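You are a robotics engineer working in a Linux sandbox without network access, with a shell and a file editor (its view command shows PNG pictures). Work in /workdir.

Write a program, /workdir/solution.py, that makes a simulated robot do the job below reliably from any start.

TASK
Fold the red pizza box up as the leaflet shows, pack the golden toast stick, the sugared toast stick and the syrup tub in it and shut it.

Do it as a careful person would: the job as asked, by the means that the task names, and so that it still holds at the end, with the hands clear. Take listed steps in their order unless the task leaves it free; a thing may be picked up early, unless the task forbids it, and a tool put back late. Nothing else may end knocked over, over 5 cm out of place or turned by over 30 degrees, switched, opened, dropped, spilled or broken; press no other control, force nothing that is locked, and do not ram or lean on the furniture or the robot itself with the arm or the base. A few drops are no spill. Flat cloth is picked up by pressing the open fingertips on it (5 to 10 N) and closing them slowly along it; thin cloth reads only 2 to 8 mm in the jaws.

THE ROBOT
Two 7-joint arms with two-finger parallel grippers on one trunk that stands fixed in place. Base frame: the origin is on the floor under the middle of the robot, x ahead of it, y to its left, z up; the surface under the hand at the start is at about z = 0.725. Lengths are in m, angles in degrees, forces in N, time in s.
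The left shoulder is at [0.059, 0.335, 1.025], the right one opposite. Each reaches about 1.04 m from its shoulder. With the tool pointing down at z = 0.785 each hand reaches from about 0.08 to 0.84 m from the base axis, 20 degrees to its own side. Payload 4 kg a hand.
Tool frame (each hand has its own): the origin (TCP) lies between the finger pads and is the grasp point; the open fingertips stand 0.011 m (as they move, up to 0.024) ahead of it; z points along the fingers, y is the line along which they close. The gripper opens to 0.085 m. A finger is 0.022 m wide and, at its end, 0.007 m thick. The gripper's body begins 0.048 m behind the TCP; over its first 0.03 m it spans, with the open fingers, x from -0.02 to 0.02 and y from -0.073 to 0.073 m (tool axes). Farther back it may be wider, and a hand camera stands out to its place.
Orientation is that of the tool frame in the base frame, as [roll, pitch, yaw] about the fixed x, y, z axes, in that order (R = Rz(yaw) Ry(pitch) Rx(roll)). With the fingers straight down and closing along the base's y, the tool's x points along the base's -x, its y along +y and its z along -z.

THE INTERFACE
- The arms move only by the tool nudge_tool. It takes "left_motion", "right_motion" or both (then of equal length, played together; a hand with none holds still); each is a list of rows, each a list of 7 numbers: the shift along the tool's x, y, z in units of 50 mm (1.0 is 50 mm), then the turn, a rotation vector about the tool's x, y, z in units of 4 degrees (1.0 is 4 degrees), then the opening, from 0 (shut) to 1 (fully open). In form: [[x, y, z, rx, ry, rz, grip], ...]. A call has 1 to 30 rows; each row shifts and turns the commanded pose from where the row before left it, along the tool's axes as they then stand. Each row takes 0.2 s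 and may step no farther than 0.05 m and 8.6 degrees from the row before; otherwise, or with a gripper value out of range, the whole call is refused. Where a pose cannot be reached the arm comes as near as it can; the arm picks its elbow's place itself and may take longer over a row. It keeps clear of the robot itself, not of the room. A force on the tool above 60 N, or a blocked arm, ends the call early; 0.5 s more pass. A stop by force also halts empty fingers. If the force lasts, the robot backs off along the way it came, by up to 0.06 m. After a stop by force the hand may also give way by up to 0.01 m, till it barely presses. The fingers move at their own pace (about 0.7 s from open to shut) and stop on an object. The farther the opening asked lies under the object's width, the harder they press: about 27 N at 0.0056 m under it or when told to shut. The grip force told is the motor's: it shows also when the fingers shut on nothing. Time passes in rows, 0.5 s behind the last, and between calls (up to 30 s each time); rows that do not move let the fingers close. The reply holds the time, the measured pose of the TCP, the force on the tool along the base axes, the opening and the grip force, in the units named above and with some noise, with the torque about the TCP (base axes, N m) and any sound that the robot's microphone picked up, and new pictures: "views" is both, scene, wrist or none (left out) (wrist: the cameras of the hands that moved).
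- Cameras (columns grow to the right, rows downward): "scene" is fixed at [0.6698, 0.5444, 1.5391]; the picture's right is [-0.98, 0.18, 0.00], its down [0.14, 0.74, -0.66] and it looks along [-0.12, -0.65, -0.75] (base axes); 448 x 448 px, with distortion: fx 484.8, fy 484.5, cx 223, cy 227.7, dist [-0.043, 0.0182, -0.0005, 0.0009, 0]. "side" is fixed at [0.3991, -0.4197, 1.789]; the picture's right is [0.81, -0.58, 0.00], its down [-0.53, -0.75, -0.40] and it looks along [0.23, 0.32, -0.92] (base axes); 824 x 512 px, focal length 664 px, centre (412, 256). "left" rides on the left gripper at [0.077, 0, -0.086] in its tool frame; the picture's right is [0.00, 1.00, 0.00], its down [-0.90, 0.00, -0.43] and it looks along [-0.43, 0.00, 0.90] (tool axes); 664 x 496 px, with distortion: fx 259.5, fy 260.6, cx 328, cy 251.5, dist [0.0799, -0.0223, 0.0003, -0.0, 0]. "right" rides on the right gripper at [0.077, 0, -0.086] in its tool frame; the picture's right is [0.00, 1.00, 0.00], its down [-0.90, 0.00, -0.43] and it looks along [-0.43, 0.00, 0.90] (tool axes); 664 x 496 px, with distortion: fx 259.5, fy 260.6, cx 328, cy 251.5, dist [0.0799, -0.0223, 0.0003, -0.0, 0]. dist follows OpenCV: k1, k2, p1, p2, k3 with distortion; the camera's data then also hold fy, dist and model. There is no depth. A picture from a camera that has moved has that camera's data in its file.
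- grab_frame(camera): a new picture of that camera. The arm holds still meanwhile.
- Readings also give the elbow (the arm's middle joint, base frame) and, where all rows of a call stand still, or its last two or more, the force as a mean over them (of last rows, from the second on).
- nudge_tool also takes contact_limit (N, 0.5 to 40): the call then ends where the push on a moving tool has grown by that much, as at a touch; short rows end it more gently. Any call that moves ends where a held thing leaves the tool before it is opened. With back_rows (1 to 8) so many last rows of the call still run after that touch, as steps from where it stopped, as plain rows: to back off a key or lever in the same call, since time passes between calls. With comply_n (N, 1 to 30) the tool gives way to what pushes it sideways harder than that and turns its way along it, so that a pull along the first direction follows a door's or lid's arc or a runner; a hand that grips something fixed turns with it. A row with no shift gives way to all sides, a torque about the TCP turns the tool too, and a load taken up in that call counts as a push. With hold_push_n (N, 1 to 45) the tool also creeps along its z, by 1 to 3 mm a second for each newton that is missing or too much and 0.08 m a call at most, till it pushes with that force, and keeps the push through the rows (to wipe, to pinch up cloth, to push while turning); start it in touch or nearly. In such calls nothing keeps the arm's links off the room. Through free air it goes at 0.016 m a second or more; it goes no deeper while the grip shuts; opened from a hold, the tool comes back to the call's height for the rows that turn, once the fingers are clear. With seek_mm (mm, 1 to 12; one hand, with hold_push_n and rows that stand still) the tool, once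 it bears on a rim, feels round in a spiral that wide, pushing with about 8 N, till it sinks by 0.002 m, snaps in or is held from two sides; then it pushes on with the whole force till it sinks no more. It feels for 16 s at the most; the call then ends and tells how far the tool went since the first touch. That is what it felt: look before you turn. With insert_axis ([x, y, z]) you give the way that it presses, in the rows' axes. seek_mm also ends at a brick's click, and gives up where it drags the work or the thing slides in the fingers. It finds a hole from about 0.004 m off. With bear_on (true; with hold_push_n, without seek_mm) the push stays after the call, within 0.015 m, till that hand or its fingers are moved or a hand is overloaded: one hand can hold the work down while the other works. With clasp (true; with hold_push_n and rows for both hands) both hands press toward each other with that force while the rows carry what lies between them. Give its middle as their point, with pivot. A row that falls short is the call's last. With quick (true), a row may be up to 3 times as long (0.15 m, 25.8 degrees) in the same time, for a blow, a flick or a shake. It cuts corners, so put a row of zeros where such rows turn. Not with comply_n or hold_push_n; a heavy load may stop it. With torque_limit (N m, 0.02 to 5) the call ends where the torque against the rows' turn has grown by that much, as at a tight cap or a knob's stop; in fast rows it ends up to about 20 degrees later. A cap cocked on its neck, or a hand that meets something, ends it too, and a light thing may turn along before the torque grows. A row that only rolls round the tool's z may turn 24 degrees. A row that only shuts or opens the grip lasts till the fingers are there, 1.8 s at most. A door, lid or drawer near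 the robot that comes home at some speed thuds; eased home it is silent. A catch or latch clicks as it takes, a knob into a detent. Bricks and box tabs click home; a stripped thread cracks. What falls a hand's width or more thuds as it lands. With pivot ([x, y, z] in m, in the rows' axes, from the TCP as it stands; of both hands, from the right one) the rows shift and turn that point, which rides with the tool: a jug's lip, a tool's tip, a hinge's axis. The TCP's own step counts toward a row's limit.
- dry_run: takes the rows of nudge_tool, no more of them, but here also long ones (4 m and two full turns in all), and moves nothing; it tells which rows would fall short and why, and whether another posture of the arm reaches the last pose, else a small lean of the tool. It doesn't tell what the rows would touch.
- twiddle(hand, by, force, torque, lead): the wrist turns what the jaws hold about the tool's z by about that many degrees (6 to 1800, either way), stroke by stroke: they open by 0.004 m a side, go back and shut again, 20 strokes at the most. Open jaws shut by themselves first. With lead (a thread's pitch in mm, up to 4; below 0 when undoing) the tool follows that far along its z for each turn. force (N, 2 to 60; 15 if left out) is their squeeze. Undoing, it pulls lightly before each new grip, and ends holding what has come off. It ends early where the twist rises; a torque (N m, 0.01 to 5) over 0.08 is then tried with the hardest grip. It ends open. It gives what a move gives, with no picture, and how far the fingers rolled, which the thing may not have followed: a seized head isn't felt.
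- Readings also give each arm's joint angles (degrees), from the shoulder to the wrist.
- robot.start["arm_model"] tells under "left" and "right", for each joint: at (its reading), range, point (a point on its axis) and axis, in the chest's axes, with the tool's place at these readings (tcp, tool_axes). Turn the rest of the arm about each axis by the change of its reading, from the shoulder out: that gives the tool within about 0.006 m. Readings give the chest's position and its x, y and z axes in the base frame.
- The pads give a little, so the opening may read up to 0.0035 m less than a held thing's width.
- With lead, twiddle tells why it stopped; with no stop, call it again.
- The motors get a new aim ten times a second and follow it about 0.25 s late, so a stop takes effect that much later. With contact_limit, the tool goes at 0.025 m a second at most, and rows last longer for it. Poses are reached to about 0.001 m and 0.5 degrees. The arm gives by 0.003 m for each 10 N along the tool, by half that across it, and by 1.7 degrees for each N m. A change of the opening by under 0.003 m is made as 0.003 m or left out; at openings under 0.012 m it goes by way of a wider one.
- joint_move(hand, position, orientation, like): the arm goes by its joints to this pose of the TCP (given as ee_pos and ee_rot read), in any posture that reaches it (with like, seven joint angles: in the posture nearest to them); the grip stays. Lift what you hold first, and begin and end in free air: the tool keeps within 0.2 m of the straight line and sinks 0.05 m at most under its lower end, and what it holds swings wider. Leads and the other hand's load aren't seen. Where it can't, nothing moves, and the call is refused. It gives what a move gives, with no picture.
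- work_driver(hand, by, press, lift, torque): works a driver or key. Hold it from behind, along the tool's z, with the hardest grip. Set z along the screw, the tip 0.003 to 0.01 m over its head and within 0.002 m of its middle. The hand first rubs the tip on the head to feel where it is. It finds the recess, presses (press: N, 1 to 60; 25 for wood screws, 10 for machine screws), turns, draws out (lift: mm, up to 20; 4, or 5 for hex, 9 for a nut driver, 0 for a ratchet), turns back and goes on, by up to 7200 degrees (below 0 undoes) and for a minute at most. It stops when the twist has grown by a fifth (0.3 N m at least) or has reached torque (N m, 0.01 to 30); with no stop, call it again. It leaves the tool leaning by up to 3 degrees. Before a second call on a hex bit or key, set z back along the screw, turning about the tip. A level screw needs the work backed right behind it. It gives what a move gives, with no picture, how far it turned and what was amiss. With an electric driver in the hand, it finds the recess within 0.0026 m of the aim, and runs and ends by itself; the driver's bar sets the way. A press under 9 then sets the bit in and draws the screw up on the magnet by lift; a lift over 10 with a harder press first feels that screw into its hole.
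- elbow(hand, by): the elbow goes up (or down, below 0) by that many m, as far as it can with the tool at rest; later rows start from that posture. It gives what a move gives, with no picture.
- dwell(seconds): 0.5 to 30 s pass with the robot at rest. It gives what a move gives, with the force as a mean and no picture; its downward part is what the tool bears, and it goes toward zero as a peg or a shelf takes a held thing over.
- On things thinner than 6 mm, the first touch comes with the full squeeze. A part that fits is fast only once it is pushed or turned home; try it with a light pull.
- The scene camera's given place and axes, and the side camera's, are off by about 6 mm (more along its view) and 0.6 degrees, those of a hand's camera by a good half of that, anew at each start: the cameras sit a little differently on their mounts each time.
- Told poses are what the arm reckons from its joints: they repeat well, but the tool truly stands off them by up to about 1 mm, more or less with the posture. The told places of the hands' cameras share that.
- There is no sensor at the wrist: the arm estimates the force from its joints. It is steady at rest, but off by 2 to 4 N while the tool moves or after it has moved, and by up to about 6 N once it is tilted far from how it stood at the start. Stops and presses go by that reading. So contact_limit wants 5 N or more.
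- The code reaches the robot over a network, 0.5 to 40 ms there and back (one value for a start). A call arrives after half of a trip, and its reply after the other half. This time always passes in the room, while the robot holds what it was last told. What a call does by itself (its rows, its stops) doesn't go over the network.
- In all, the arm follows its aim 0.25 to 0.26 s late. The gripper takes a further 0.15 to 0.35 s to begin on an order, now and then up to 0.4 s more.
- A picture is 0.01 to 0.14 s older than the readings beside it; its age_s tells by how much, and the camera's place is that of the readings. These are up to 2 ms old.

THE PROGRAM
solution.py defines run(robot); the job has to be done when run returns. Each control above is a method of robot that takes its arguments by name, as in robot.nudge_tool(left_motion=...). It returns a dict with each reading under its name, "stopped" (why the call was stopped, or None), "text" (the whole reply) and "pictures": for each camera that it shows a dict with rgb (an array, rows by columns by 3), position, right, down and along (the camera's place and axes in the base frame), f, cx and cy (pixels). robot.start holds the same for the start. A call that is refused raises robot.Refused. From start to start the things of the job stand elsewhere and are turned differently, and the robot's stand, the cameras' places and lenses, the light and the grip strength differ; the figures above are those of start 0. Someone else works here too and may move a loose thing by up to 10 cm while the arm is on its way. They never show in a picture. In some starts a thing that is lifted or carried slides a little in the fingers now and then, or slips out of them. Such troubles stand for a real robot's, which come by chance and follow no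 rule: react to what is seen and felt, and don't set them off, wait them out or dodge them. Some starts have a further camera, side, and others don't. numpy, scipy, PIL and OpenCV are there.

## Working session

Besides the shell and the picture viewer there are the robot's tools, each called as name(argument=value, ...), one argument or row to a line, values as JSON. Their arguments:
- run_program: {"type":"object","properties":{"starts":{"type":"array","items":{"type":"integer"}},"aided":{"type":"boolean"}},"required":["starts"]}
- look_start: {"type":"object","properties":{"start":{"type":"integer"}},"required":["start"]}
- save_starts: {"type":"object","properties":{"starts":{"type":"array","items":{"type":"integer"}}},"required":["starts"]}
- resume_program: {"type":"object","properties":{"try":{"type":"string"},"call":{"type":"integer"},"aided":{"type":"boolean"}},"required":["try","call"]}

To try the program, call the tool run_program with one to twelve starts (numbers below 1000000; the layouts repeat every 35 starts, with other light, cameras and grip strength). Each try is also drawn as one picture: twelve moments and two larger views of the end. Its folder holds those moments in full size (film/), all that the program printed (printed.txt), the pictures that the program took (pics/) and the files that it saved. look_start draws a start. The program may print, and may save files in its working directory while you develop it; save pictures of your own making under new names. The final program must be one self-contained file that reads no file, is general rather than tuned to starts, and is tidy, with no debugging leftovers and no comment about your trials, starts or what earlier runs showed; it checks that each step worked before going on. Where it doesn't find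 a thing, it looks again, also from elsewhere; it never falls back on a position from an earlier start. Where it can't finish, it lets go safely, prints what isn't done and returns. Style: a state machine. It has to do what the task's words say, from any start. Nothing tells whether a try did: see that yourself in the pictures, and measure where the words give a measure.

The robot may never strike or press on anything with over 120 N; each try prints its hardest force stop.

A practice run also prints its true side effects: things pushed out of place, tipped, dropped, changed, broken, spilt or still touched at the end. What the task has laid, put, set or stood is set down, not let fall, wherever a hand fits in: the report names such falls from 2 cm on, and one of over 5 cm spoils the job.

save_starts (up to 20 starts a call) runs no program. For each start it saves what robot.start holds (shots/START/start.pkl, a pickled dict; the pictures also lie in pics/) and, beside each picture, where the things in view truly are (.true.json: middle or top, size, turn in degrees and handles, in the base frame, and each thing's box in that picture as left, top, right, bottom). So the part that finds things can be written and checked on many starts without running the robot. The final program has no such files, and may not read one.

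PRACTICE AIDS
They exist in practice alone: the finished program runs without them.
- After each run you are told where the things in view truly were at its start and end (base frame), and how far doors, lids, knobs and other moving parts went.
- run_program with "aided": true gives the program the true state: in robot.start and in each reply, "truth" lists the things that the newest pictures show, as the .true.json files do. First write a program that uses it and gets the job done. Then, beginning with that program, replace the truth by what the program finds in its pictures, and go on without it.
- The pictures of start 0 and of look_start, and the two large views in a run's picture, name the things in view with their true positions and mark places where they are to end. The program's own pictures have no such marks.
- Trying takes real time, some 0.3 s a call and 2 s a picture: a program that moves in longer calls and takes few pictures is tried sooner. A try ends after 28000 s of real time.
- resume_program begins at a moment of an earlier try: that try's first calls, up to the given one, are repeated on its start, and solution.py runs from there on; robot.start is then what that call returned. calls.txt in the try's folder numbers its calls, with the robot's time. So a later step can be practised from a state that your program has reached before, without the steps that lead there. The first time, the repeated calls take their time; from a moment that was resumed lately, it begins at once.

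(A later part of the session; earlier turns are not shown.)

View /workdir/tmp/side0.jpg

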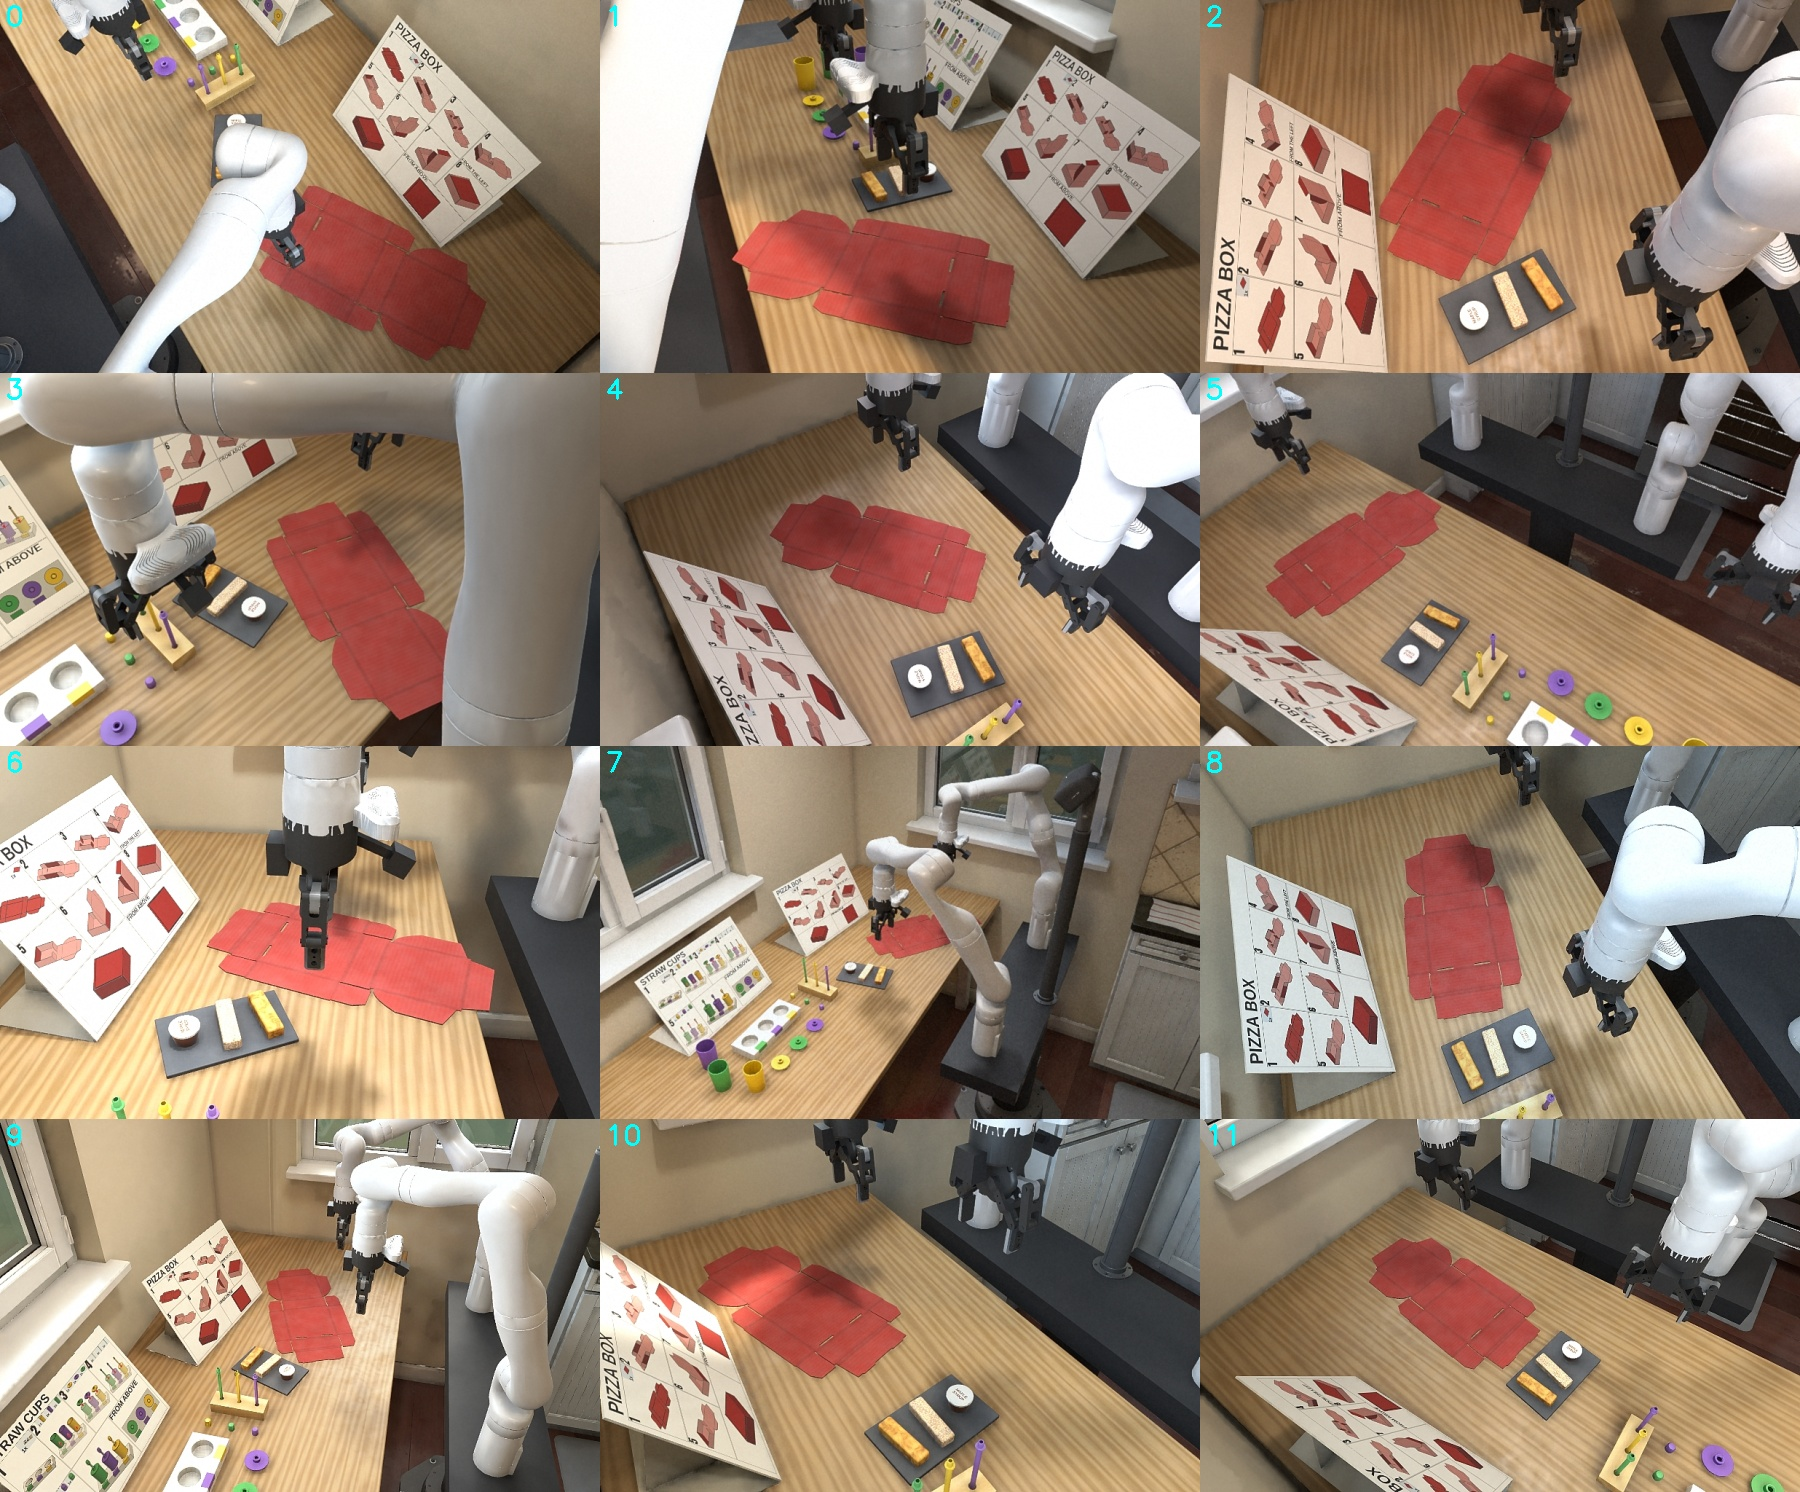

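View /workdir/tmp/side1.jpg

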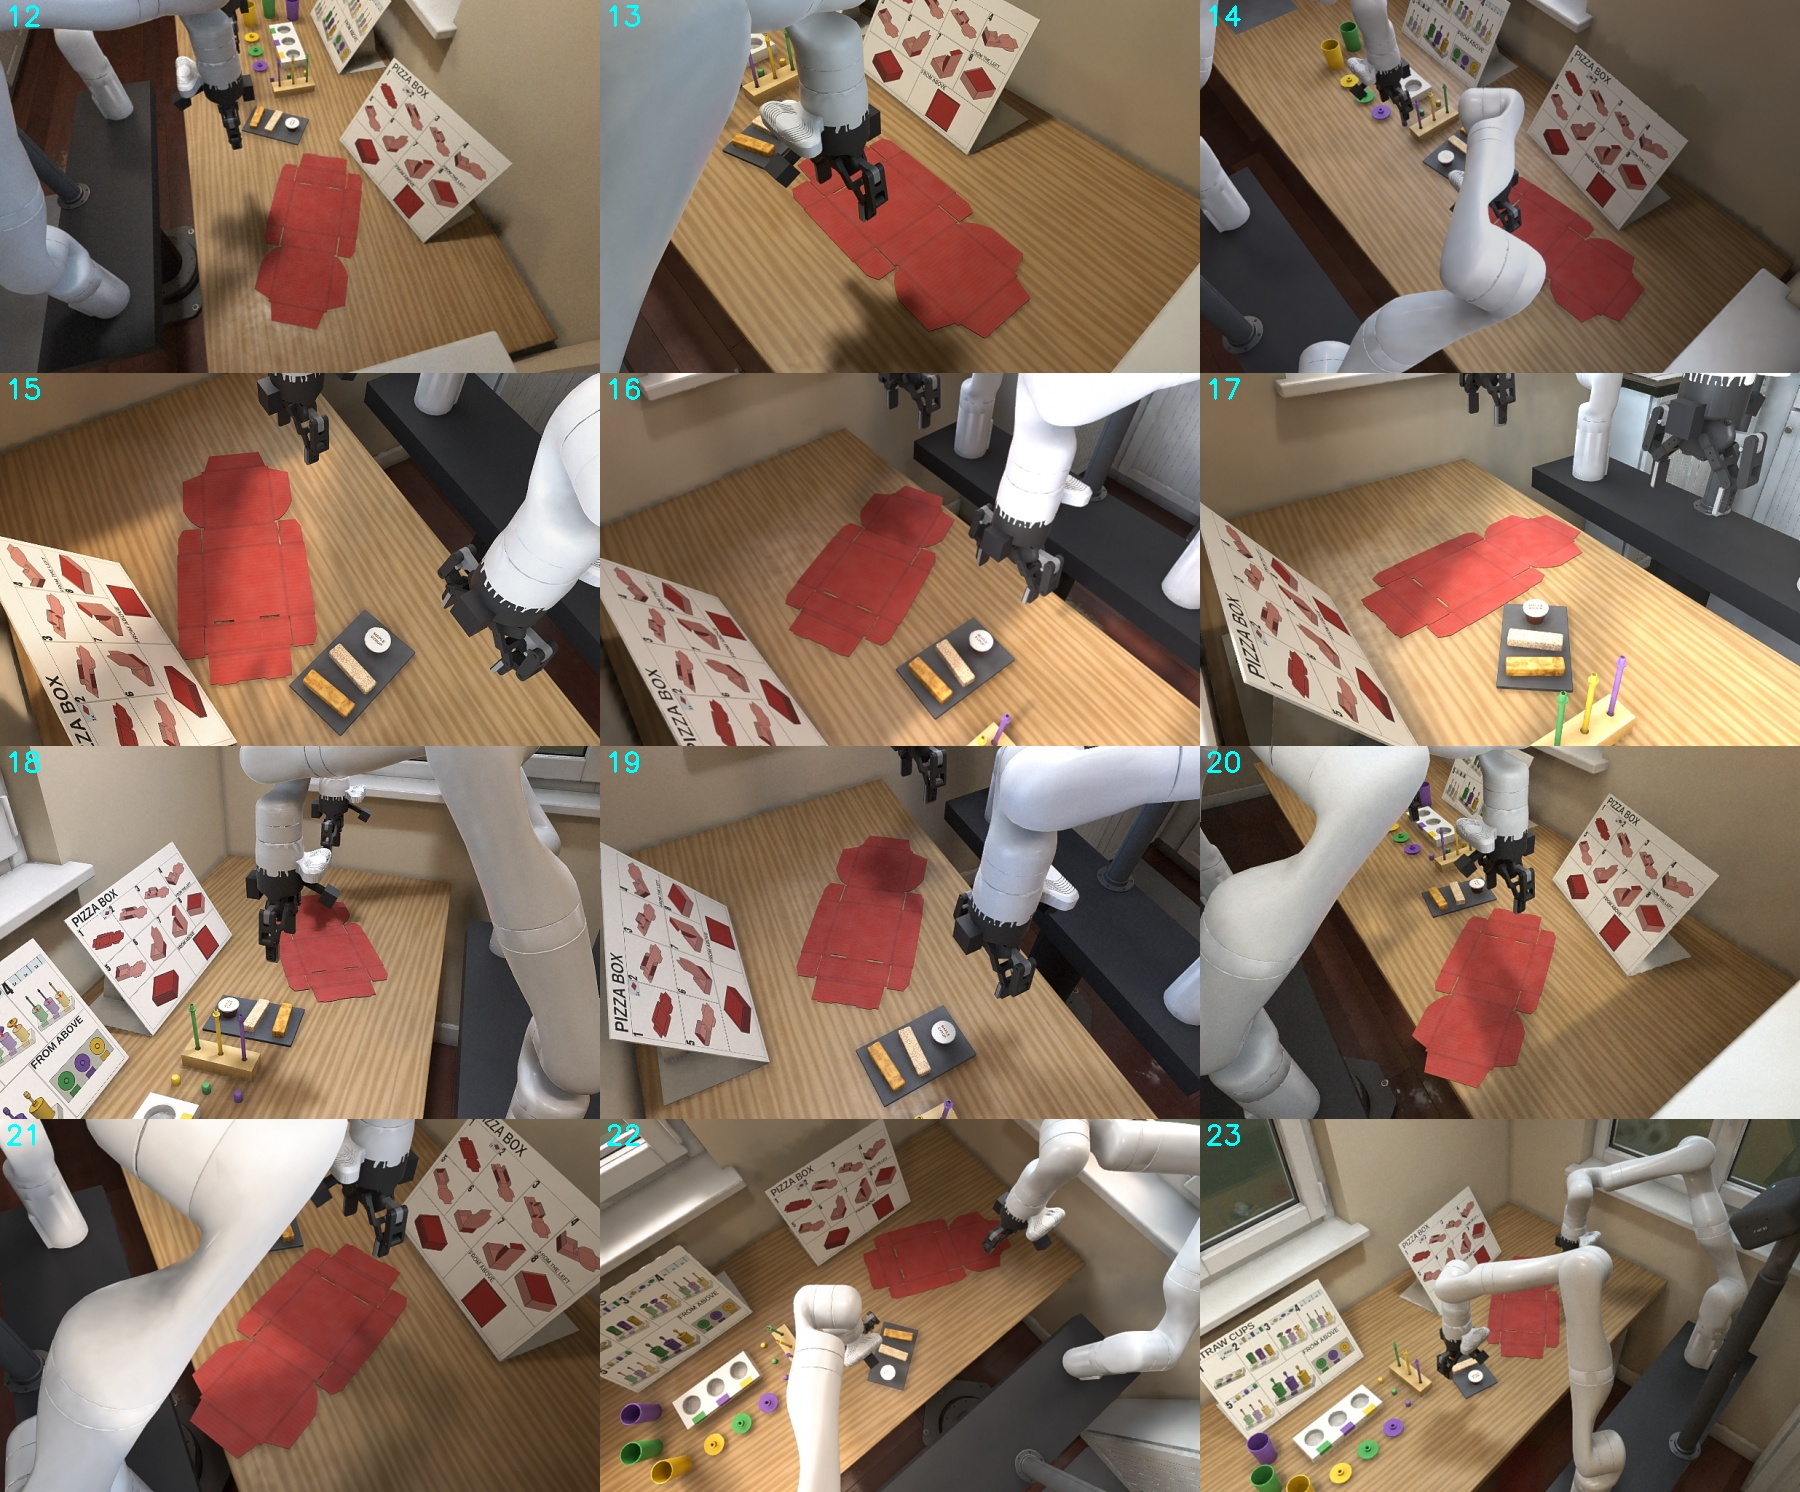

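```bash
cd /workdir; python3 - <<'E'
import json,glob
for s in [2,6,8,1]:
    T={}
    for f in glob.glob(f'shots/{s}/pics/*.true.json'):
        for t in json.load(open(f))['things']: T[t['name']]=t
    import numpy as np
    b=T['red pizza box']; c=np.array(b['centre']); a=np.radians(b['yaw'])
    R=np.array([[np.cos(a),np.sin(a),0],[-np.sin(a),np.cos(a),0],[0,0,1]])
    print(s)
    for n,t in T.items():
        if 'pivot' in t:
            print('  ',n,'c',(R@(np.array(t['centre'])-c)*1000).round(),'piv',(R@(np.array(t['pivot'])-c)*1000).round(),'ax',(R@np.array(t['axis'])).round(1),[ (R@(np.array(h)-c)*1000).round() for h in t.get('handles',[])],t['shut_open'])
E
```

```text
2
   red pizza box right back ear c [102. 108.   0.] piv [102.  79.   0.] ax [1. 0. 0.] [array([ 97., 130.,   0.])] [90.0, 0.0]
   red pizza box back wall c [ -1. 108.   0.] piv [ 0. 82.  0.] ax [1. 0. 0.] [] [90.0, 0.0]
   red pizza box right lid wing c [ 91. 214.   0.] piv [ 71. 210.   0.] ax [ 0. -1.  0.] [array([106., 225.,   0.])] [90.0, 0.0]
   red pizza box right side c [102.   1.   0.] piv [77.  1.  0.] ax [ 0. -1.  0.] [] [90.0, 0.0]
   red pizza box lid c [ -0. 210.   0.] piv [ -1. 133.   0.] ax [1. 0. 0.] [] [90.0, 0.0]
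6
   red pizza box left side c [-102.    1.    0.] piv [-76.   1.   0.] ax [0. 1. 0.] [] [90.0, 0.0]
   red pizza box left back ear c [-101.  107.    0.] piv [-103.   79.    0.] ax [ 1. -0.  0.] [array([-91., 129.,   0.])] [90.0, 0.0]
   red pizza box back wall c [  0. 108.   0.] piv [ 0. 82.  0.] ax [ 1. -0.  0.] [] [90.0, 0.0]
   red pizza box left front ear c [-101. -107.    0.] piv [-103.  -77.    0.] ax [-1.  0.  0.] [array([ -92., -129.,    0.])] [90.0, 0.0]
   red pizza box right back ear c [102. 107.   0.] piv [103.  79.   0.] ax [ 1. -0.  0.] [array([ 98., 129.,   0.])] [90.0, 0.0]
   red pizza box front wall c [   1. -107.    0.] piv [  0. -81.   0.] ax [-1.  0.  0.] [] [90.0, 0.0]
   red pizza box left lid wing c [-91. 213.   0.] piv [-72. 210.   0.] ax [0. 1. 0.] [array([-107.,  225.,    0.])] [90.0, 0.0]
8
   red pizza box right front ear c [ 102. -107.    0.] piv [103. -77.   0.] ax [-1. -0.  0.] [array([  99., -129.,    0.])] [90.0, 0.0]
   red pizza box inner wall c [   1. -164.    0.] piv [   1. -140.    0.] ax [-1. -0.  0.] [array([   2., -182.,    0.])] [90.0, 0.0]
   red pizza box right back ear c [102. 108.   0.] piv [103.  79.   0.] ax [1. 0. 0.] [array([ 97., 129.,   0.])] [90.0, 0.0]
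   red pizza box wall top c [   1. -137.    0.] piv [   1. -133.    0.] ax [-1. -0.  0.] [] [90.0, 0.0]
1
   red pizza box left side c [-102.   -1.    0.] piv [-77.  -0.   0.] ax [-0.  1.  0.] [] [90.0, 0.0]
   red pizza box left back ear c [-102.  106.    0.] piv [-103.   78.    0.] ax [1. 0. 0.] [array([-92., 128.,   0.])] [90.0, 0.0]
   red pizza box left front ear c [-102. -108.    0.] piv [-103.  -78.    0.] ax [-1. -0.  0.] [array([ -92., -130.,    0.])] [90.0, 0.0]
   red pizza box back wall c [ -1. 107.   0.] piv [-0. 81.  0.] ax [1. 0. 0.] [] [90.0, 0.0]
   red pizza box front wall c [   0. -108.    0.] piv [ -0. -82.   0.] ax [-1. -0.  0.] [] [90.0, 0.0]
   red pizza box right lid wing c [ 91. 212.   0.] piv [ 71. 210.   0.] ax [ 0. -1.  0.] [array([106., 225.,   0.])] [90.0, 0.0]
   red pizza box right back ear c [101. 107.   0.] piv [103.  78.   0.] ax [1. 0. 0.] [array([ 97., 128.,   0.])] [90.0, 0.0]
```

```bash
cd /workdir; mkdir -p dev; cat > dev/lib0.py <<'E'
import numpy as np, cv2, pickle, time
from scipy.spatial.transform import Rotation as Rot, Slerp

def rpy(v): return Rot.from_euler('xyz', v, degrees=True).as_matrix()
def Rz(a): return Rot.from_euler('z', a, degrees=True).as_matrix()
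def Ry(a): return Rot.from_euler('y', a, degrees=True).as_matrix()
def Rx(a): return Rot.from_euler('x', a, degrees=True).as_matrix()
DOWN = np.diag([-1., 1., -1.])
np.set_printoptions(precision=4, suppress=True, linewidth=160)

class Bot:
    def __init__(s, robot):
        s.r = robot
        s.last = robot.start
        s.grip = {h: min(1, s.last[h+'_gripper_width']/0.085) for h in ('left','right')}
        s.cmd = {h: s.pose(h) for h in ('left','right')}
        s.n = 0
    def pose(s, h):
        return np.array(s.last[h+'_ee_pos']), rpy(s.last[h+'_ee_rot'])
    def rows(s, h, wps, step=0.04, turn=7.0):
        p, R = s.cmd[h]; g = s.grip[h]; out = []
        for wp in wps:
            q, Q = np.array(wp[0], float), wp[1]
            g = wp[2] if len(wp) > 2 and wp[2] is not None else g
            rv = Rot.from_matrix(R.T @ Q).as_rotvec()
            n = max(1, int(np.ceil(max(np.linalg.norm(q-p)/step, np.degrees(np.linalg.norm(rv))/turn))))
            d = (q-p)/n; dR = Rot.from_rotvec(rv/n).as_matrix()
            for i in range(n):
                out.append(list(R.T@d/0.05)+list(np.degrees(rv/n)/4)+[g]); R = R@dR
            p = q
        return out, (p, R), g
    def go(s, left=None, right=None, step=0.04, turn=7.0, views=None, **kw):
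        plan = {h: s.rows(h, w, step, turn) for h, w in (('left', left), ('right', right)) if w}
        n = max(len(v[0]) for v in plan.values())
        for h, (rows, end, g) in plan.items():
            rows += [[0]*6+[g]]*(n-len(rows))
        for i in range(0, n, 30):
            a = {h+'_motion': [[float(x) for x in r] for r in v[0][i:i+30]] for h, v in plan.items()}
            if views and i+30 >= n: a['views'] = views
            s.last = s.r.nudge_tool(**a, **kw)
            if s.last['stopped']: break
        for h, (rows, end, g) in plan.items():
            s.grip[h] = g
            s.cmd[h] = s.pose(h) if s.last['stopped'] else end
            p, R = s.pose(h)
            print(h, 'at', p, 'err', ((p-end[0])*1000).round(1), round(np.degrees(Rot.from_matrix(R.T@end[1]).magnitude()),1), 'F', s.last[h+'_force'], 'w', s.last[h+'_gripper_width'], 'stop', s.last['stopped'])
        return s.last
    def snap(s, cam, name=None):
        r = s.r.grab_frame(camera=cam)
        p = r['pictures'][cam]
        if name:
            pickle.dump((p, r.get('truth')), open(name+'.pkl', 'wb'))
        return p
E
cat > dev/e1.py <<'E'
def run(robot):
    b = Bot(robot)
    print(robot.start.get('truth'))
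    b.go(right=[([0.60,-0.22,0.98], DOWN)])
    print(b.last['text'])
    # camera straight down
    R = Ry(25.5)@DOWN
    cam = np.array([0.077,0,-0.086])
    for i,(x,y,z) in enumerate([(0.66,-0.28,1.05),(0.59,-0.12,0.90),(0.66,-0.26,0.90),(0.73,-0.42,0.90)]):
        b.go(right=[(np.array([x,y,z])-R@cam, R)])
        b.snap('right', f'blank{i}')
    R = Ry(-25)@DOWN
    b.go(right=[([0.65,-0.2,1.0], DOWN)])
    for i,(x,y,z) in enumerate([(0.70,-0.12,1.08),(0.76,-0.03,1.05),(0.76,-0.2,1.05)]):
        b.go(right=[(np.array([x,y,z])-R@cam, R)])
        b.snap('right', f'leaf{i}')
    print(b.last['text'])
E
cat dev/lib0.py dev/e1.py > solution.py
cat > dev/cam.py <<'E'
import numpy as np, cv2, pickle
def K(p): return np.array([[p['f'],0,p['cx']],[0,p.get('fy',p['f']),p['cy']],[0,0,1.]])
def RC(p): return np.array([p['right'],p['down'],p['along']],float)
def ray(p,uv):
    uv=np.array(uv,float).reshape(-1,1,2)
    n=cv2.undistortPoints(uv,K(p),np.array(p.get('dist',np.zeros(5)),float)).reshape(-1,2)
    return np.c_[n,np.ones(len(n))]@RC(p)
def onz(p,uv,z):
    d=ray(p,uv); o=np.array(p['position']); return o+d*((z-o[2])/d[:,2])[:,None]
def proj(p,P):
    c=(np.array(P,float).reshape(-1,3)-p['position'])@RC(p).T
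    x,y=c[:,0]/c[:,2],c[:,1]/c[:,2]; k1,k2,p1,p2,k3=p.get('dist',np.zeros(5)); r=x*x+y*y
    g=1+k1*r+k2*r*r+k3*r**3
    return np.c_[p['f']*(x*g+2*p1*x*y+p2*(r+2*x*x))+p['cx'],p.get('fy',p['f'])*(y*g+p1*(r+2*y*y)+2*p2*x*y)+p['cy']]
E
python3 - <<'E'
import sys; sys.path.insert(0,'/workdir/dev')
from cam import *
d=pickle.load(open('/workdir/shots/0/start.pkl','rb'))
print(onz(d['pictures']['side'],[(457,158),(606,339),(170,300),(283,510),(824,373),(688,260)],0.725))
E
```

```text
[[ 0.84817571  0.06725383  0.725     ]
 [ 0.83971898 -0.35433633  0.725     ]
 [ 0.28287002  0.12542285  0.725     ]
 [ 0.26699719 -0.27196064  0.725     ]
 [ 1.08952013 -0.60183598  0.725     ]
 [ 1.05174646 -0.33075461  0.725     ]]
```

```bash
cd /workdir; sed -i 's/R = Ry(-25)@DOWN/R = Ry(-50)@DOWN/; s/\[(0.70,-0.12,1.08),(0.76,-0.03,1.05),(0.76,-0.2,1.05)\]/[(0.68,-0.14,1.0),(0.74,-0.04,0.98),(0.74,-0.24,0.98)]/' dev/e1.py; cat dev/lib0.py dev/e1.py > solution.py
```

```text
(no output)
```

run_program(
  starts=[0],
  aided=true,
)

```text
start 0: the program ran to its end; ended at 15 s after 16 calls; force stops 0; side effects: none; picture: runs/003_start0/film.png
truly, at the start (base frame, m): red pizza box middle [0.64, -0.221, 0.726], turned -154.0 degrees; golden toast stick middle [0.561, 0.08, 0.743], turned -30.0 degrees; red pizza box inside top [0.64, -0.222, 0.728], turned -154.0 degrees; sugared toast stick middle [0.595, 0.13, 0.743], turned -39.0 degrees; syrup tub middle [0.631, 0.183, 0.747], turned -34.0 degrees; red pizza box right front ear middle [0.501, -0.169, 0.726], turned to -0.0 degrees (shut 90.0, open 0.0); red pizza box front wall middle [0.592, -0.124, 0.726], turned to -0.0 degrees (shut 90.0, open 0.0); red pizza box right side middle [0.548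, -0.266, 0.726], turned to -0.0 degrees (shut 90.0, open 0.0); red pizza box wall top middle [0.58, -0.099, 0.726], turned to -0.0 degrees (shut 90.0, open 0.0); red pizza box inner wall middle [0.567, -0.073, 0.726], turned to 0.0 degrees (shut 90.0, open 0.0); purple straw middle [0.62, 0.3, 0.8], turned 0.0 degrees; red pizza box left front ear middle [0.684, -0.079, 0.726], turned to -0.0 degrees (shut 90.0, open 0.0); yellow straw middle [0.67, 0.3, 0.8], turned 0.0 degrees; red pizza box right back ear middle [0.595, -0.362, 0.726], turned to 0.0 degrees (shut 90.0, open 0.0); red pizza box left side middle [0.731, -0.176, 0.726], turned to -0.0 degrees (shut 90.0, open 0.0); red pizza box back wall middle [0.687, -0.317, 0.726], turned to -0.0 degrees (shut 90.0, open 0.0)
truly, at the end (base frame, m): red pizza box middle [0.64, -0.221, 0.726], turned -154.0 degrees; golden toast stick middle [0.561, 0.08, 0.743], turned -30.0 degrees; red pizza box inside top [0.64, -0.222, 0.728], turned -154.0 degrees; sugared toast stick middle [0.595, 0.13, 0.743], turned -39.0 degrees; syrup tub middle [0.631, 0.183, 0.747], turned -34.0 degrees; pizza box leaflet middle [0.937, -0.136, 0.858], turned -92.0 degrees; purple straw middle [0.62, 0.3, 0.8], turned 0.0 degrees; red pizza box left side middle [0.731, -0.176, 0.726], turned to -0.0 degrees (shut 90.0, open 0.0); red pizza box left front ear middle [0.684, -0.079, 0.726], turned to -0.0 degrees (shut 90.0, open 0.0); yellow straw middle [0.67, 0.3, 0.8], turned 0.0 degrees; red pizza box left back ear middle [0.778, -0.272, 0.726], turned to 0.0 degrees (shut 90.0, open 0.0); red pizza box front wall middle [0.592, -0.124, 0.726], turned to -0.0 degrees (shut 90.0, open 0.0); red pizza box wall top middle [0.58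, -0.099, 0.726], turned to -0.0 degrees (shut 90.0, open 0.0); green straw middle [0.72, 0.3, 0.8], turned 0.0 degrees; red pizza box inner wall middle [0.567, -0.073, 0.726], turned to 0.0 degrees (shut 90.0, open 0.0); serving slate middle [0.597, 0.134, 0.729], turned -34.0 degrees
truly, parts that move: red pizza box right front ear turns from 90 (shut) to 0 (open) degrees: -0 at the start, -0 to -0 on the way, -0 at the end; red pizza box front wall turns from 90 (shut) to 0 (open) degrees: -0 at the start, -0 to -0 on the way, -0 at the end; red pizza box right side turns from 90 (shut) to 0 (open) degrees: -0 at the start, -0 to -0 on the way, -0 at the end; red pizza box wall top turns from 90 (shut) to 0 (open) degrees: -0 at the start, -0 to -0 on the way, -0 at the end; red pizza box inner wall turns from 90 (shut) to 0 (open) degrees: 0 at the start, 0 to 0 on the way, 0 at the end; red pizza box left front ear turns from 90 (shut) to 0 (open) degrees: -0 at the start, -0 to -0 on the way, -0 at the end; red pizza box right back ear turns from 90 (shut) to 0 (open) degrees: 0 at the start, 0 to 0 on the way, 0 at the end; red pizza box left side turns from 90 (shut) to 0 (open) degrees: -0 at the start, -0 to -0 on the way, -0 at the end
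 0.0], 'pivot': [0.676, -0.294, 0.726], 'now': -0.0, 'shut_open': [90.0, 0.0]}]
right at [ 0.6    -0.2207  0.9794] err [ 0.  -0.7 -0.6] 0.2 F [0.9, 2.0, -0.7] w 0.0853 stop None
t: 1.2
left_ee_pos: [0.4853, 0.2446, 1.0475]
left_ee_rot: [180.0, 0.0, -180.0]
left_force: [-0.9, -2.8, 1.2]
left_ft_torque: [0.43, -0.12, 0.06]
left_gripper_width: 0.0853
left_finger_force: 0.1
left_joint angles: [-6.0, 19.4, -24.3, 84.4, 8.1, 77.8, 161.2]
left_elbow: [0.1958, 0.3498, 1.422]
right_ee_pos: [0.6, -0.2207, 0.9794]
right_ee_rot: [179.8, -0.1, -179.9]
right_force: [0.9, 2.0, -0.7]
right_ft_torque: [-0.45, 0.03, 0.08]
right_gripper_width: 0.0853
right_finger_force: 0.1
right_joint angles: [-9.4, 42.3, -42.9, 67.2, 27.5, 80.3, 149.9]
right_elbow: [0.335, -0.3829, 1.3388]
right joints allow a turn about the tool's z of: [360.0, -40.0]
chest position: [-0.0001, -0.0, 1.0248]
chest axes: [[1.0, 0.0, 0.0], [0.0, 1.0, 0.0], [0.0, 0.0, 1.0]]
right at [ 0.6613 -0.2601  0.9522] err [-31.2  19.9  13. ] 8.5 F [-1.9, 3.0, -1.4] w 0.0853 stop None
right at [ 0.6143 -0.1012  0.7932] err [-8.2 18.8  4. ] 8.5 F [-1.4, 0.3, 0.0] w 0.0853 stop None
right at [ 0.684  -0.2408  0.8046] err [-8.5 19.2 15.4] 8.6 F [-1.0, 1.5, 0.9] w 0.0853 stop None
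right at [ 0.7001 -0.2815  0.8061] err [-62.4 138.5  16.9] 8.7 F [-0.6, 2.0, -1.5] w 0.0853 stop None
right at [ 0.5569 -0.0622  0.9975] err [-93.1 137.8  -2.5] 8.8 F [1.0, 0.2, -0.2] w 0.0853 stop None
right at [ 0.6995 -0.0016  1.0243] err [-95.9 138.4  20.6] 8.7 F [0.1, -1.0, -0.3] w 0.0853 stop None
right at [0.7631 0.0977 1.0128] err [-92.3 137.7  29.1] 8.7 F [2.1, 0.0, 0.5] w 0.0853 stop None
right at [ 0.762  -0.1029  1.013 ] err [-93.4 137.1  29.3] 8.8 F [0.1, 1.1, 1.3] w 0.0853 stop None
t: 15.1
left_ee_pos: [0.4854, 0.2444, 1.0475]
left_ee_rot: [180.0, 0.0, -180.0]
left_force: [0.1, 0.1, -0.3]
left_ft_torque: [-0.02, -0.03, 0.26]
left_gripper_width: 0.0853
left_finger_force: 0.1
left_joint angles: [-6.0, 19.5, -24.3, 84.4, 8.1, 77.9, 161.2]
left_elbow: [0.1959, 0.3498, 1.422]
right_ee_pos: [0.762, -0.1029, 1.013]
right_ee_rot: [180.0, 58.8, -180.0]
right_force: [0.1, 1.1, 1.3]
right_ft_torque: [-0.31, -0.01, -0.06]
right_gripper_width: 0.0853
right_finger_force: 0.0
right_joint angles: [38.6, 36.1, 17.7, 92.8, 95.5, 14.6, 62.4]
right_elbow: [0.259, -0.179, 1.3641]
right joints allow a turn about the tool's z of: [240.0, -200.0]
chest position: [-0.0001, -0.0, 1.0248]
chest axes: [[1.0, -0.0001, 0.0], [0.0001, 1.0, 0.0], [0.0, 0.0, 1.0]]
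```

```bash
cd /workdir; ls -R runs/003_start0 | head -60; cat runs/003_start0/calls.txt | cut -c1-400
```

```text
runs/003_start0:
blank0.pkl
blank1.pkl
blank2.pkl
blank3.pkl
calls.txt
film
film.png
leaf0.pkl
leaf1.pkl
leaf2.pkl
pics
printed.txt
solution.py

runs/003_start0/film:
00_0s.png
01_0s.png
02_6s.png
03_6s.png
04_6s.png
05_6s.png
06_12s.png
07_12s.png
08_12s.png
09_12s.png
10_15s.png
11_15s.png

runs/003_start0/pics:
000_left.json
000_left.png
000_right.json
000_right.png
000_scene.json
000_scene.png
000_side.json
000_side.png
003_right.json
003_right.png
005_right.json
005_right.png
008_right.json
008_right.png
010_right.json
010_right.png
014_right.json
014_right.png
016_right.json
016_right.png
018_right.json
018_right.png
1 1.2 s nudge_tool
2 2.9 s nudge_tool
3 2.9 s grab_frame
4 4.6 s nudge_tool
5 4.6 s grab_frame
6 6.0 s nudge_tool
7 6.1 s grab_frame
8 7.2 s nudge_tool
9 7.2 s grab_frame
10 10.0 s nudge_tool
11 12.3 s nudge_tool
12 12.3 s grab_frame
13 13.4 s nudge_tool
14 13.5 s grab_frame
15 15.1 s nudge_tool
16 15.1 s grab_frame
```

```bash
cd /workdir; python3 - <<'E'
import sys; sys.path.insert(0,'/workdir/dev')
from cam import *
ims=[]
for i in range(3):
    p,t=pickle.load(open(f'runs/003_start0/leaf{i}.pkl','rb'))
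    ims.append(cv2.rotate(p['rgb'][:,:,::-1],cv2.ROTATE_180))
cv2.imwrite('tmp/a.png',np.hstack(ims))
E
```

```text
(no output)
```

View /workdir/tmp/a.png

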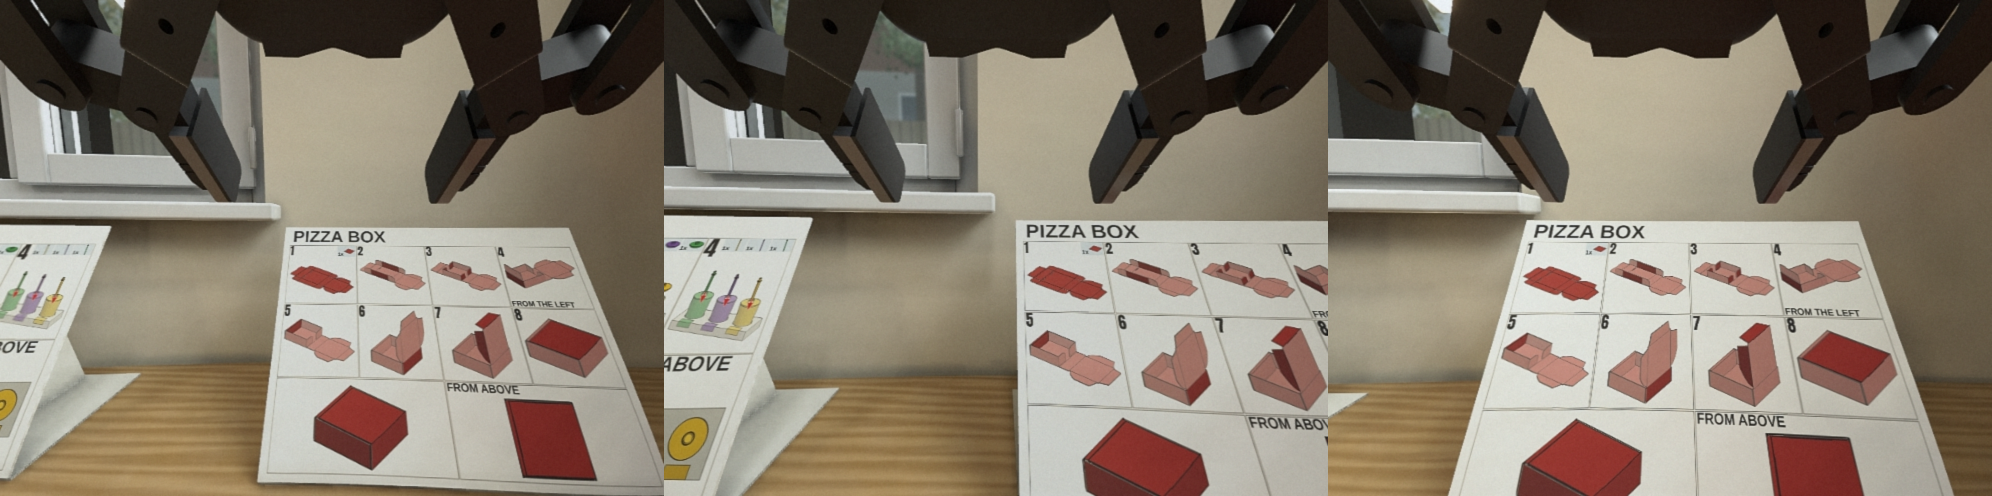

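```bash
cd /workdir; python3 - <<'E'
s=open('dev/lib0.py').read()
s=s.replace("s.cmd[h] = s.pose(h) if s.last['stopped'] else end\n            p, R = s.pose(h)",
"p, R = s.pose(h)\n            short = np.linalg.norm(p-end[0]) > 0.006\n            s.cmd[h] = s.pose(h) if s.last['stopped'] or short else end\n            if short: print(s.last['text'].split('t: ')[0], s.last['text'][-500:])")
open('dev/lib0.py','w').write(s)
E
cat > dev/e1.py <<'E'
def run(robot):
    b = Bot(robot)
    cam = np.array([0.077,0,-0.086])
    R = Ry(10)@DOWN
    for i,(x,y,z) in enumerate([(0.60,-0.28,1.05),(0.55,-0.12,0.90),(0.60,-0.24,0.90),(0.68,-0.40,0.90), (0.70,-0.5,0.90)]):
        b.go(right=[(np.array([x,y,z])-R@cam, R)])
        b.snap('right', f'blank{i}')
    R = Ry(-32)@DOWN
    b.go(right=[([0.65,-0.2,1.0], DOWN)])
    n = np.array([-0.81,0,0.59]); up=np.array([0.59,0,0.81])
    for i,(y,u) in enumerate([(-0.03,0.13),(-0.14,0.13),(-0.25,0.13),(-0.25,0.04),(-0.14,0.04),(-0.03,0.04)]):
        c = np.array([0.937,y,0.858])+0.155*n+u*up
        b.go(right=[(c-R@cam, R)])
        b.snap('right', f'leaf{i}')
    print(b.last['text'])
E
cat dev/lib0.py dev/e1.py > solution.py
```

```text
(no output)
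```

run_program(
  starts=[0],
)

```text
start 0: the program ran to its end; ended at 18 s after 23 calls; force stops 0; side effects: none; picture: runs/004_start0/film.png
truly, at the start (base frame, m): red pizza box middle [0.64, -0.221, 0.726], turned -154.0 degrees; golden toast stick middle [0.561, 0.08, 0.743], turned -30.0 degrees; red pizza box inside top [0.64, -0.222, 0.728], turned -154.0 degrees; sugared toast stick middle [0.595, 0.13, 0.743], turned -39.0 degrees; syrup tub middle [0.631, 0.183, 0.747], turned -34.0 degrees; red pizza box right front ear middle [0.501, -0.169, 0.726], turned to -0.0 degrees (shut 90.0, open 0.0); red pizza box front wall middle [0.592, -0.124, 0.726], turned to -0.0 degrees (shut 90.0, open 0.0); red pizza box right side middle [0.548, -0.266, 0.726], turned to -0.0 degrees (shut 90.0, open 0.0); red pizza box wall top middle [0.58, -0.099, 0.726], turned to -0.0 degrees (shut 90.0, open 0.0); red pizza box inner wall middle [0.567, -0.073, 0.726], turned to 0.0 degrees (shut 90.0, open 0.0); purple straw middle [0.62, 0.3, 0.8], turned 0.0 degrees; red pizza box left front ear middle [0.684, -0.079, 0.726], turned to -0.0 degrees (shut 90.0, open 0.0); yellow straw middle [0.67, 0.3, 0.8], turned 0.0 degrees; red pizza box right back ear middle [0.595, -0.362, 0.726], turned to 0.0 degrees (shut 90.0, open 0.0); red pizza box left side middle [0.731, -0.176, 0.726], turned to -0.0 degrees (shut 90.0, open 0.0); red pizza box back wall middle [0.687, -0.317, 0.726], turned to -0.0 degrees (shut 90.0, open 0.0)
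truly, at the end (base frame, m): red pizza box middle [0.64, -0.221, 0.726], turned -154.0 degrees; golden toast stick middle [0.561, 0.08, 0.743], turned -30.0 degrees; red pizza box inside top [0.64, -0.222, 0.728], turned -154.0 degrees; sugared toast stick middle [0.595, 0.13, 0.743], turned -39.0 degrees; syrup tub middle [0.631, 0.183, 0.747], turned -34.0 degrees; pizza box leaflet middle [0.937, -0.136, 0.858], turned -92.0 degrees; red pizza box left back ear middle [0.778, -0.272, 0.726], turned to 0.0 degrees (shut 90.0, open 0.0); purple straw middle [0.62, 0.3, 0.8], turned 0.0 degrees; red pizza box left side middle [0.731, -0.176, 0.726], turned to -0.0 degrees (shut 90.0, open 0.0); yellow straw middle [0.67, 0.3, 0.8], turned 0.0 degrees; red pizza box left lid wing middle [0.815, -0.371, 0.726], turned to 0.0 degrees (shut 90.0, open 0.0); red pizza box left front ear middle [0.684, -0.079, 0.726], turned to -0.0 degrees (shut 90.0, open 0.0); red pizza box back wall middle [0.687, -0.317, 0.726], turned to -0.0 degrees (shut 90.0, open 0.0); green straw middle [0.72, 0.3, 0.8], turned 0.0 degrees; serving slate middle [0.597, 0.134, 0.729], turned -34.0 degrees; purple straw cap middle [0.605, 0.37, 0.735], turned -90.0 degrees
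truly, parts that move: red pizza box right front ear turns from 90 (shut) to 0 (open) degrees: -0 at the start, -0 to -0 on the way, -0 at the end; red pizza box front wall turns from 90 (shut) to 0 (open) degrees: -0 at the start, -0 to -0 on the way, -0 at the end; red pizza box right side turns from 90 (shut) to 0 (open) degrees: -0 at the start, -0 to -0 on the way, -0 at the end; red pizza box wall top turns from 90 (shut) to 0 (open) degrees: -0 at the start, -0 to -0 on the way, -0 at the end; red pizza box inner wall turns from 90 (shut) to 0 (open) degrees: 0 at the start, 0 to 0 on the way, 0 at the end; red pizza box left front ear turns from 90 (shut) to 0 (open) degrees: -0 at the start, -0 to -0 on the way, -0 at the end; red pizza box right back ear turns from 90 (shut) to 0 (open) degrees: 0 at the start, 0 to 0 on the way, 0 at the end; red pizza box left side turns from 90 (shut) to 0 (open) degrees: -0 at the start, -0 to -0 on the way, -0 at the end
 as far as the arm can: row 3 (row 3: joint 4 at its end (1 is at the shoulder); short by 0.021 m and 1.0 degrees)
right joints allow a turn about the tool's z of: [340.0, -10.0]
chest position: [-0.0001, -0.0, 1.0248]
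chest axes: [[1.0, 0.0, 0.0], [0.0, 1.0, 0.0], [0.0, 0.0, 1.0]]
right at [ 0.8662 -0.1989  0.9778] err [-79.7  51.1  28.1] 8.6 F [-0.5, 1.2, -1.3] w 0.0853 stop None
 _torque: [-0.36, 0.2, -0.09]
right_gripper_width: 0.0853
right_finger_force: 0.1
right_joint angles: [11.4, 72.4, -69.0, 1.1, 73.7, 83.1, 168.1]
right_elbow: [0.4529, -0.2599, 1.158]
right hand out of reach, approached as far as the arm can: row 1 (row 1: joint 4 at its end (1 is at the shoulder); short by 0.024 m and 2.0 degrees)
right joints allow a turn about the tool's z of: [340.0, -10.0]
chest position: [-0.0001, -0.0, 1.0248]
chest axes: [[1.0, 0.0, 0.0], [0.0, 1.0, 0.0], [0.0, 0.0, 1.0]]
right at [ 0.8728 -0.1917  0.9746] err [-73.1 -51.7  24.9] 7.5 F [1.4, 1.4, 1.2] w 0.0853 stop None
 t_torque: [0.01, -0.09, 0.17]
right_gripper_width: 0.0853
right_finger_force: 0.1
right_joint angles: [11.9, 72.6, -68.6, 1.7, 73.6, 81.8, 166.9]
right_elbow: [0.4531, -0.257, 1.156]
right hand out of reach, approached as far as the arm can: row 1 (row 1: joint 4 at its end (1 is at the shoulder); short by 0.025 m and 1.0 degrees)
right joints allow a turn about the tool's z of: [340.0, -10.0]
chest position: [-0.0001, -0.0, 1.0248]
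chest axes: [[1.0, 0.0, 0.0], [0.0, 1.0, 0.0], [0.0, 0.0, 1.0]]
right at [ 0.8768 -0.1819  0.9728] err [ -69.1 -151.9   23.1] 6.5 F [0.4, -0.7, 0.1] w 0.0853 stop None
t: 17.8
left_ee_pos: [0.4853, 0.2446, 1.0474]
left_ee_rot: [180.0, 0.0, -180.0]
left_force: [0.8, 0.4, 1.0]
left_ft_torque: [-0.02, 0.11, 0.21]
left_gripper_width: 0.0853
left_finger_force: 0.0
left_joint angles: [-6.0, 19.5, -24.3, 84.4, 8.1, 77.9, 161.2]
left_elbow: [0.1961, 0.3499, 1.4221]
right_ee_pos: [0.8768, -0.1819, 0.9728]
right_ee_rot: [179.5, 25.5, 179.9]
right_force: [0.4, -0.7, 0.1]
right_ft_torque: [0.01, -0.09, 0.17]
right_gripper_width: 0.0853
right_finger_force: 0.1
right_joint angles: [11.9, 72.6, -68.6, 1.7, 73.6, 81.8, 166.9]
right_elbow: [0.4531, -0.257, 1.156]
right hand out of reach, approached as far as the arm can: row 1 (row 1: joint 4 at its end (1 is at the shoulder); short by 0.025 m and 1.0 degrees)
right joints allow a turn about the tool's z of: [340.0, -10.0]
chest position: [-0.0001, -0.0, 1.0248]
chest axes: [[1.0, 0.0, 0.0], [0.0, 1.0, 0.0], [0.0, 0.0, 1.0]]
```

```bash
cd /workdir; grep -v "^left\|^right_\|^chest\|^ \|joints allow" runs/004_start0/printed.txt | cut -c1-200 | head -24; python3 - <<'E'
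import sys; sys.path.insert(0,'/workdir/dev')
from cam import *
n=np.array([-0.81,0,0.59]); up=np.array([0.59,0,0.81])
ims=[]
for i in [0,1,2,3]:
    p,t=pickle.load(open(f'runs/004_start0/leaf{i}.pkl','rb'))
    u,v=np.meshgrid(np.linspace(0.22,-0.22,1000),np.linspace(0.17,-0.05,500))
    P=np.array([0.937,-0.136,0.858])+u[...,None]*np.array([0.035,1,0])+v[...,None]*up
    uv=proj(p,P).reshape(500,1000,2).astype(np.float32)
    ims.append(cv2.remap(p['rgb'][:,:,::-1].copy(),uv[...,0],uv[...,1],cv2.INTER_CUBIC))
cv2.imwrite('tmp/a.png',np.vstack([np.hstack(ims[:2]),np.hstack(ims[2:])]))
E
```

```text
right at [ 0.6609 -0.2793  0.952 ] err [0.  0.7 0.1] 0.4 F [-0.4, 1.6, -1.5] w 0.0853 stop None
right at [ 0.6104 -0.1203  0.8015] err [-0.5 -0.3 -0.4] 0.3 F [-1.7, 2.6, 0.0] w 0.0853 stop None
right at [ 0.6606 -0.2404  0.8014] err [-0.3 -0.4 -0.5] 0.3 F [-1.5, 1.6, -0.4] w 0.0853 stop None
right hand out of reach, approached as far as the arm can: row 5 (row 5: joint 7 at its end (1 is at the shoulder); short by 0.03 m and 0.0 degrees)
right at [ 0.7276 -0.3735  0.8015] err [-13.3  26.5  -0.4] 0.2 F [-2.2, 3.2, -1.1] w 0.0853 stop None
right hand out of reach, approached as far as the arm can: row 1 (row 1: joint 7 at its end (1 is at the shoulder); short by 0.026 m and 0.0 degrees)
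right at [ 0.7287 -0.38    0.8016] err [-32.2 120.   -0.3] 0.2 F [-0.6, 1.2, -0.8] w 0.0853 stop None
right at [ 0.6494 -0.2008  1.0005] err [-0.6 -0.8  0.5] 0.3 F [-0.3, 1.8, 0.3] w 0.0853 stop None
right hand out of reach, approached as far as the arm can: row 4 (row 4: joint 4 at its end (1 is at the shoulder); short by 0.018 m and 1.0 degrees)
right at [ 0.7727 -0.1405  1.008 ] err [-226.3 -110.5  -14.6] 20.3 F [0.3, 0.4, -0.4] w 0.0853 stop None
right hand out of reach, approached as far as the arm can: row 1 (row 1: joint 4 at its end (1 is at the shoulder); short by 0.03 m and 2.0 degrees)
right at [ 0.7801 -0.1405  1.0075] err [-218.9   -0.5  -15.1] 19.1 F [-0.5, 0.1, -1.9] w 0.0853 stop None
right hand out of reach, approached as far as the arm can: row 1 (row 1: joint 4 at its end (1 is at the shoulder); short by 0.025 m and 1.0 degrees)
right at [ 0.7895 -0.1465  1.0083] err [-209.5  103.5  -14.3] 17.7 F [1.1, 1.5, 0.1] w 0.0853 stop None
right hand out of reach, approached as far as the arm can: row 3 (row 3: joint 4 at its end (1 is at the shoulder); short by 0.021 m and 1.0 degrees)
right at [ 0.8662 -0.1989  0.9778] err [-79.7  51.1  28.1] 8.6 F [-0.5, 1.2, -1.3] w 0.0853 stop None
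right hand out of reach, approached as far as the arm can: row 1 (row 1: joint 4 at its end (1 is at the shoulder); short by 0.024 m and 2.0 degrees)
right at [ 0.8728 -0.1917  0.9746] err [-73.1 -51.7  24.9] 7.5 F [1.4, 1.4, 1.2] w 0.0853 stop None
right hand out of reach, approached as far as the arm can: row 1 (row 1: joint 4 at its end (1 is at the shoulder); short by 0.025 m and 1.0 degrees)
right at [ 0.8768 -0.1819  0.9728] err [ -69.1 -151.9   23.1] 6.5 F [0.4, -0.7, 0.1] w 0.0853 stop None
t: 17.8
right hand out of reach, approached as far as the arm can: row 1 (row 1: joint 4 at its end (1 is at the shoulder); short by 0.025 m and 1.0 degrees)
```

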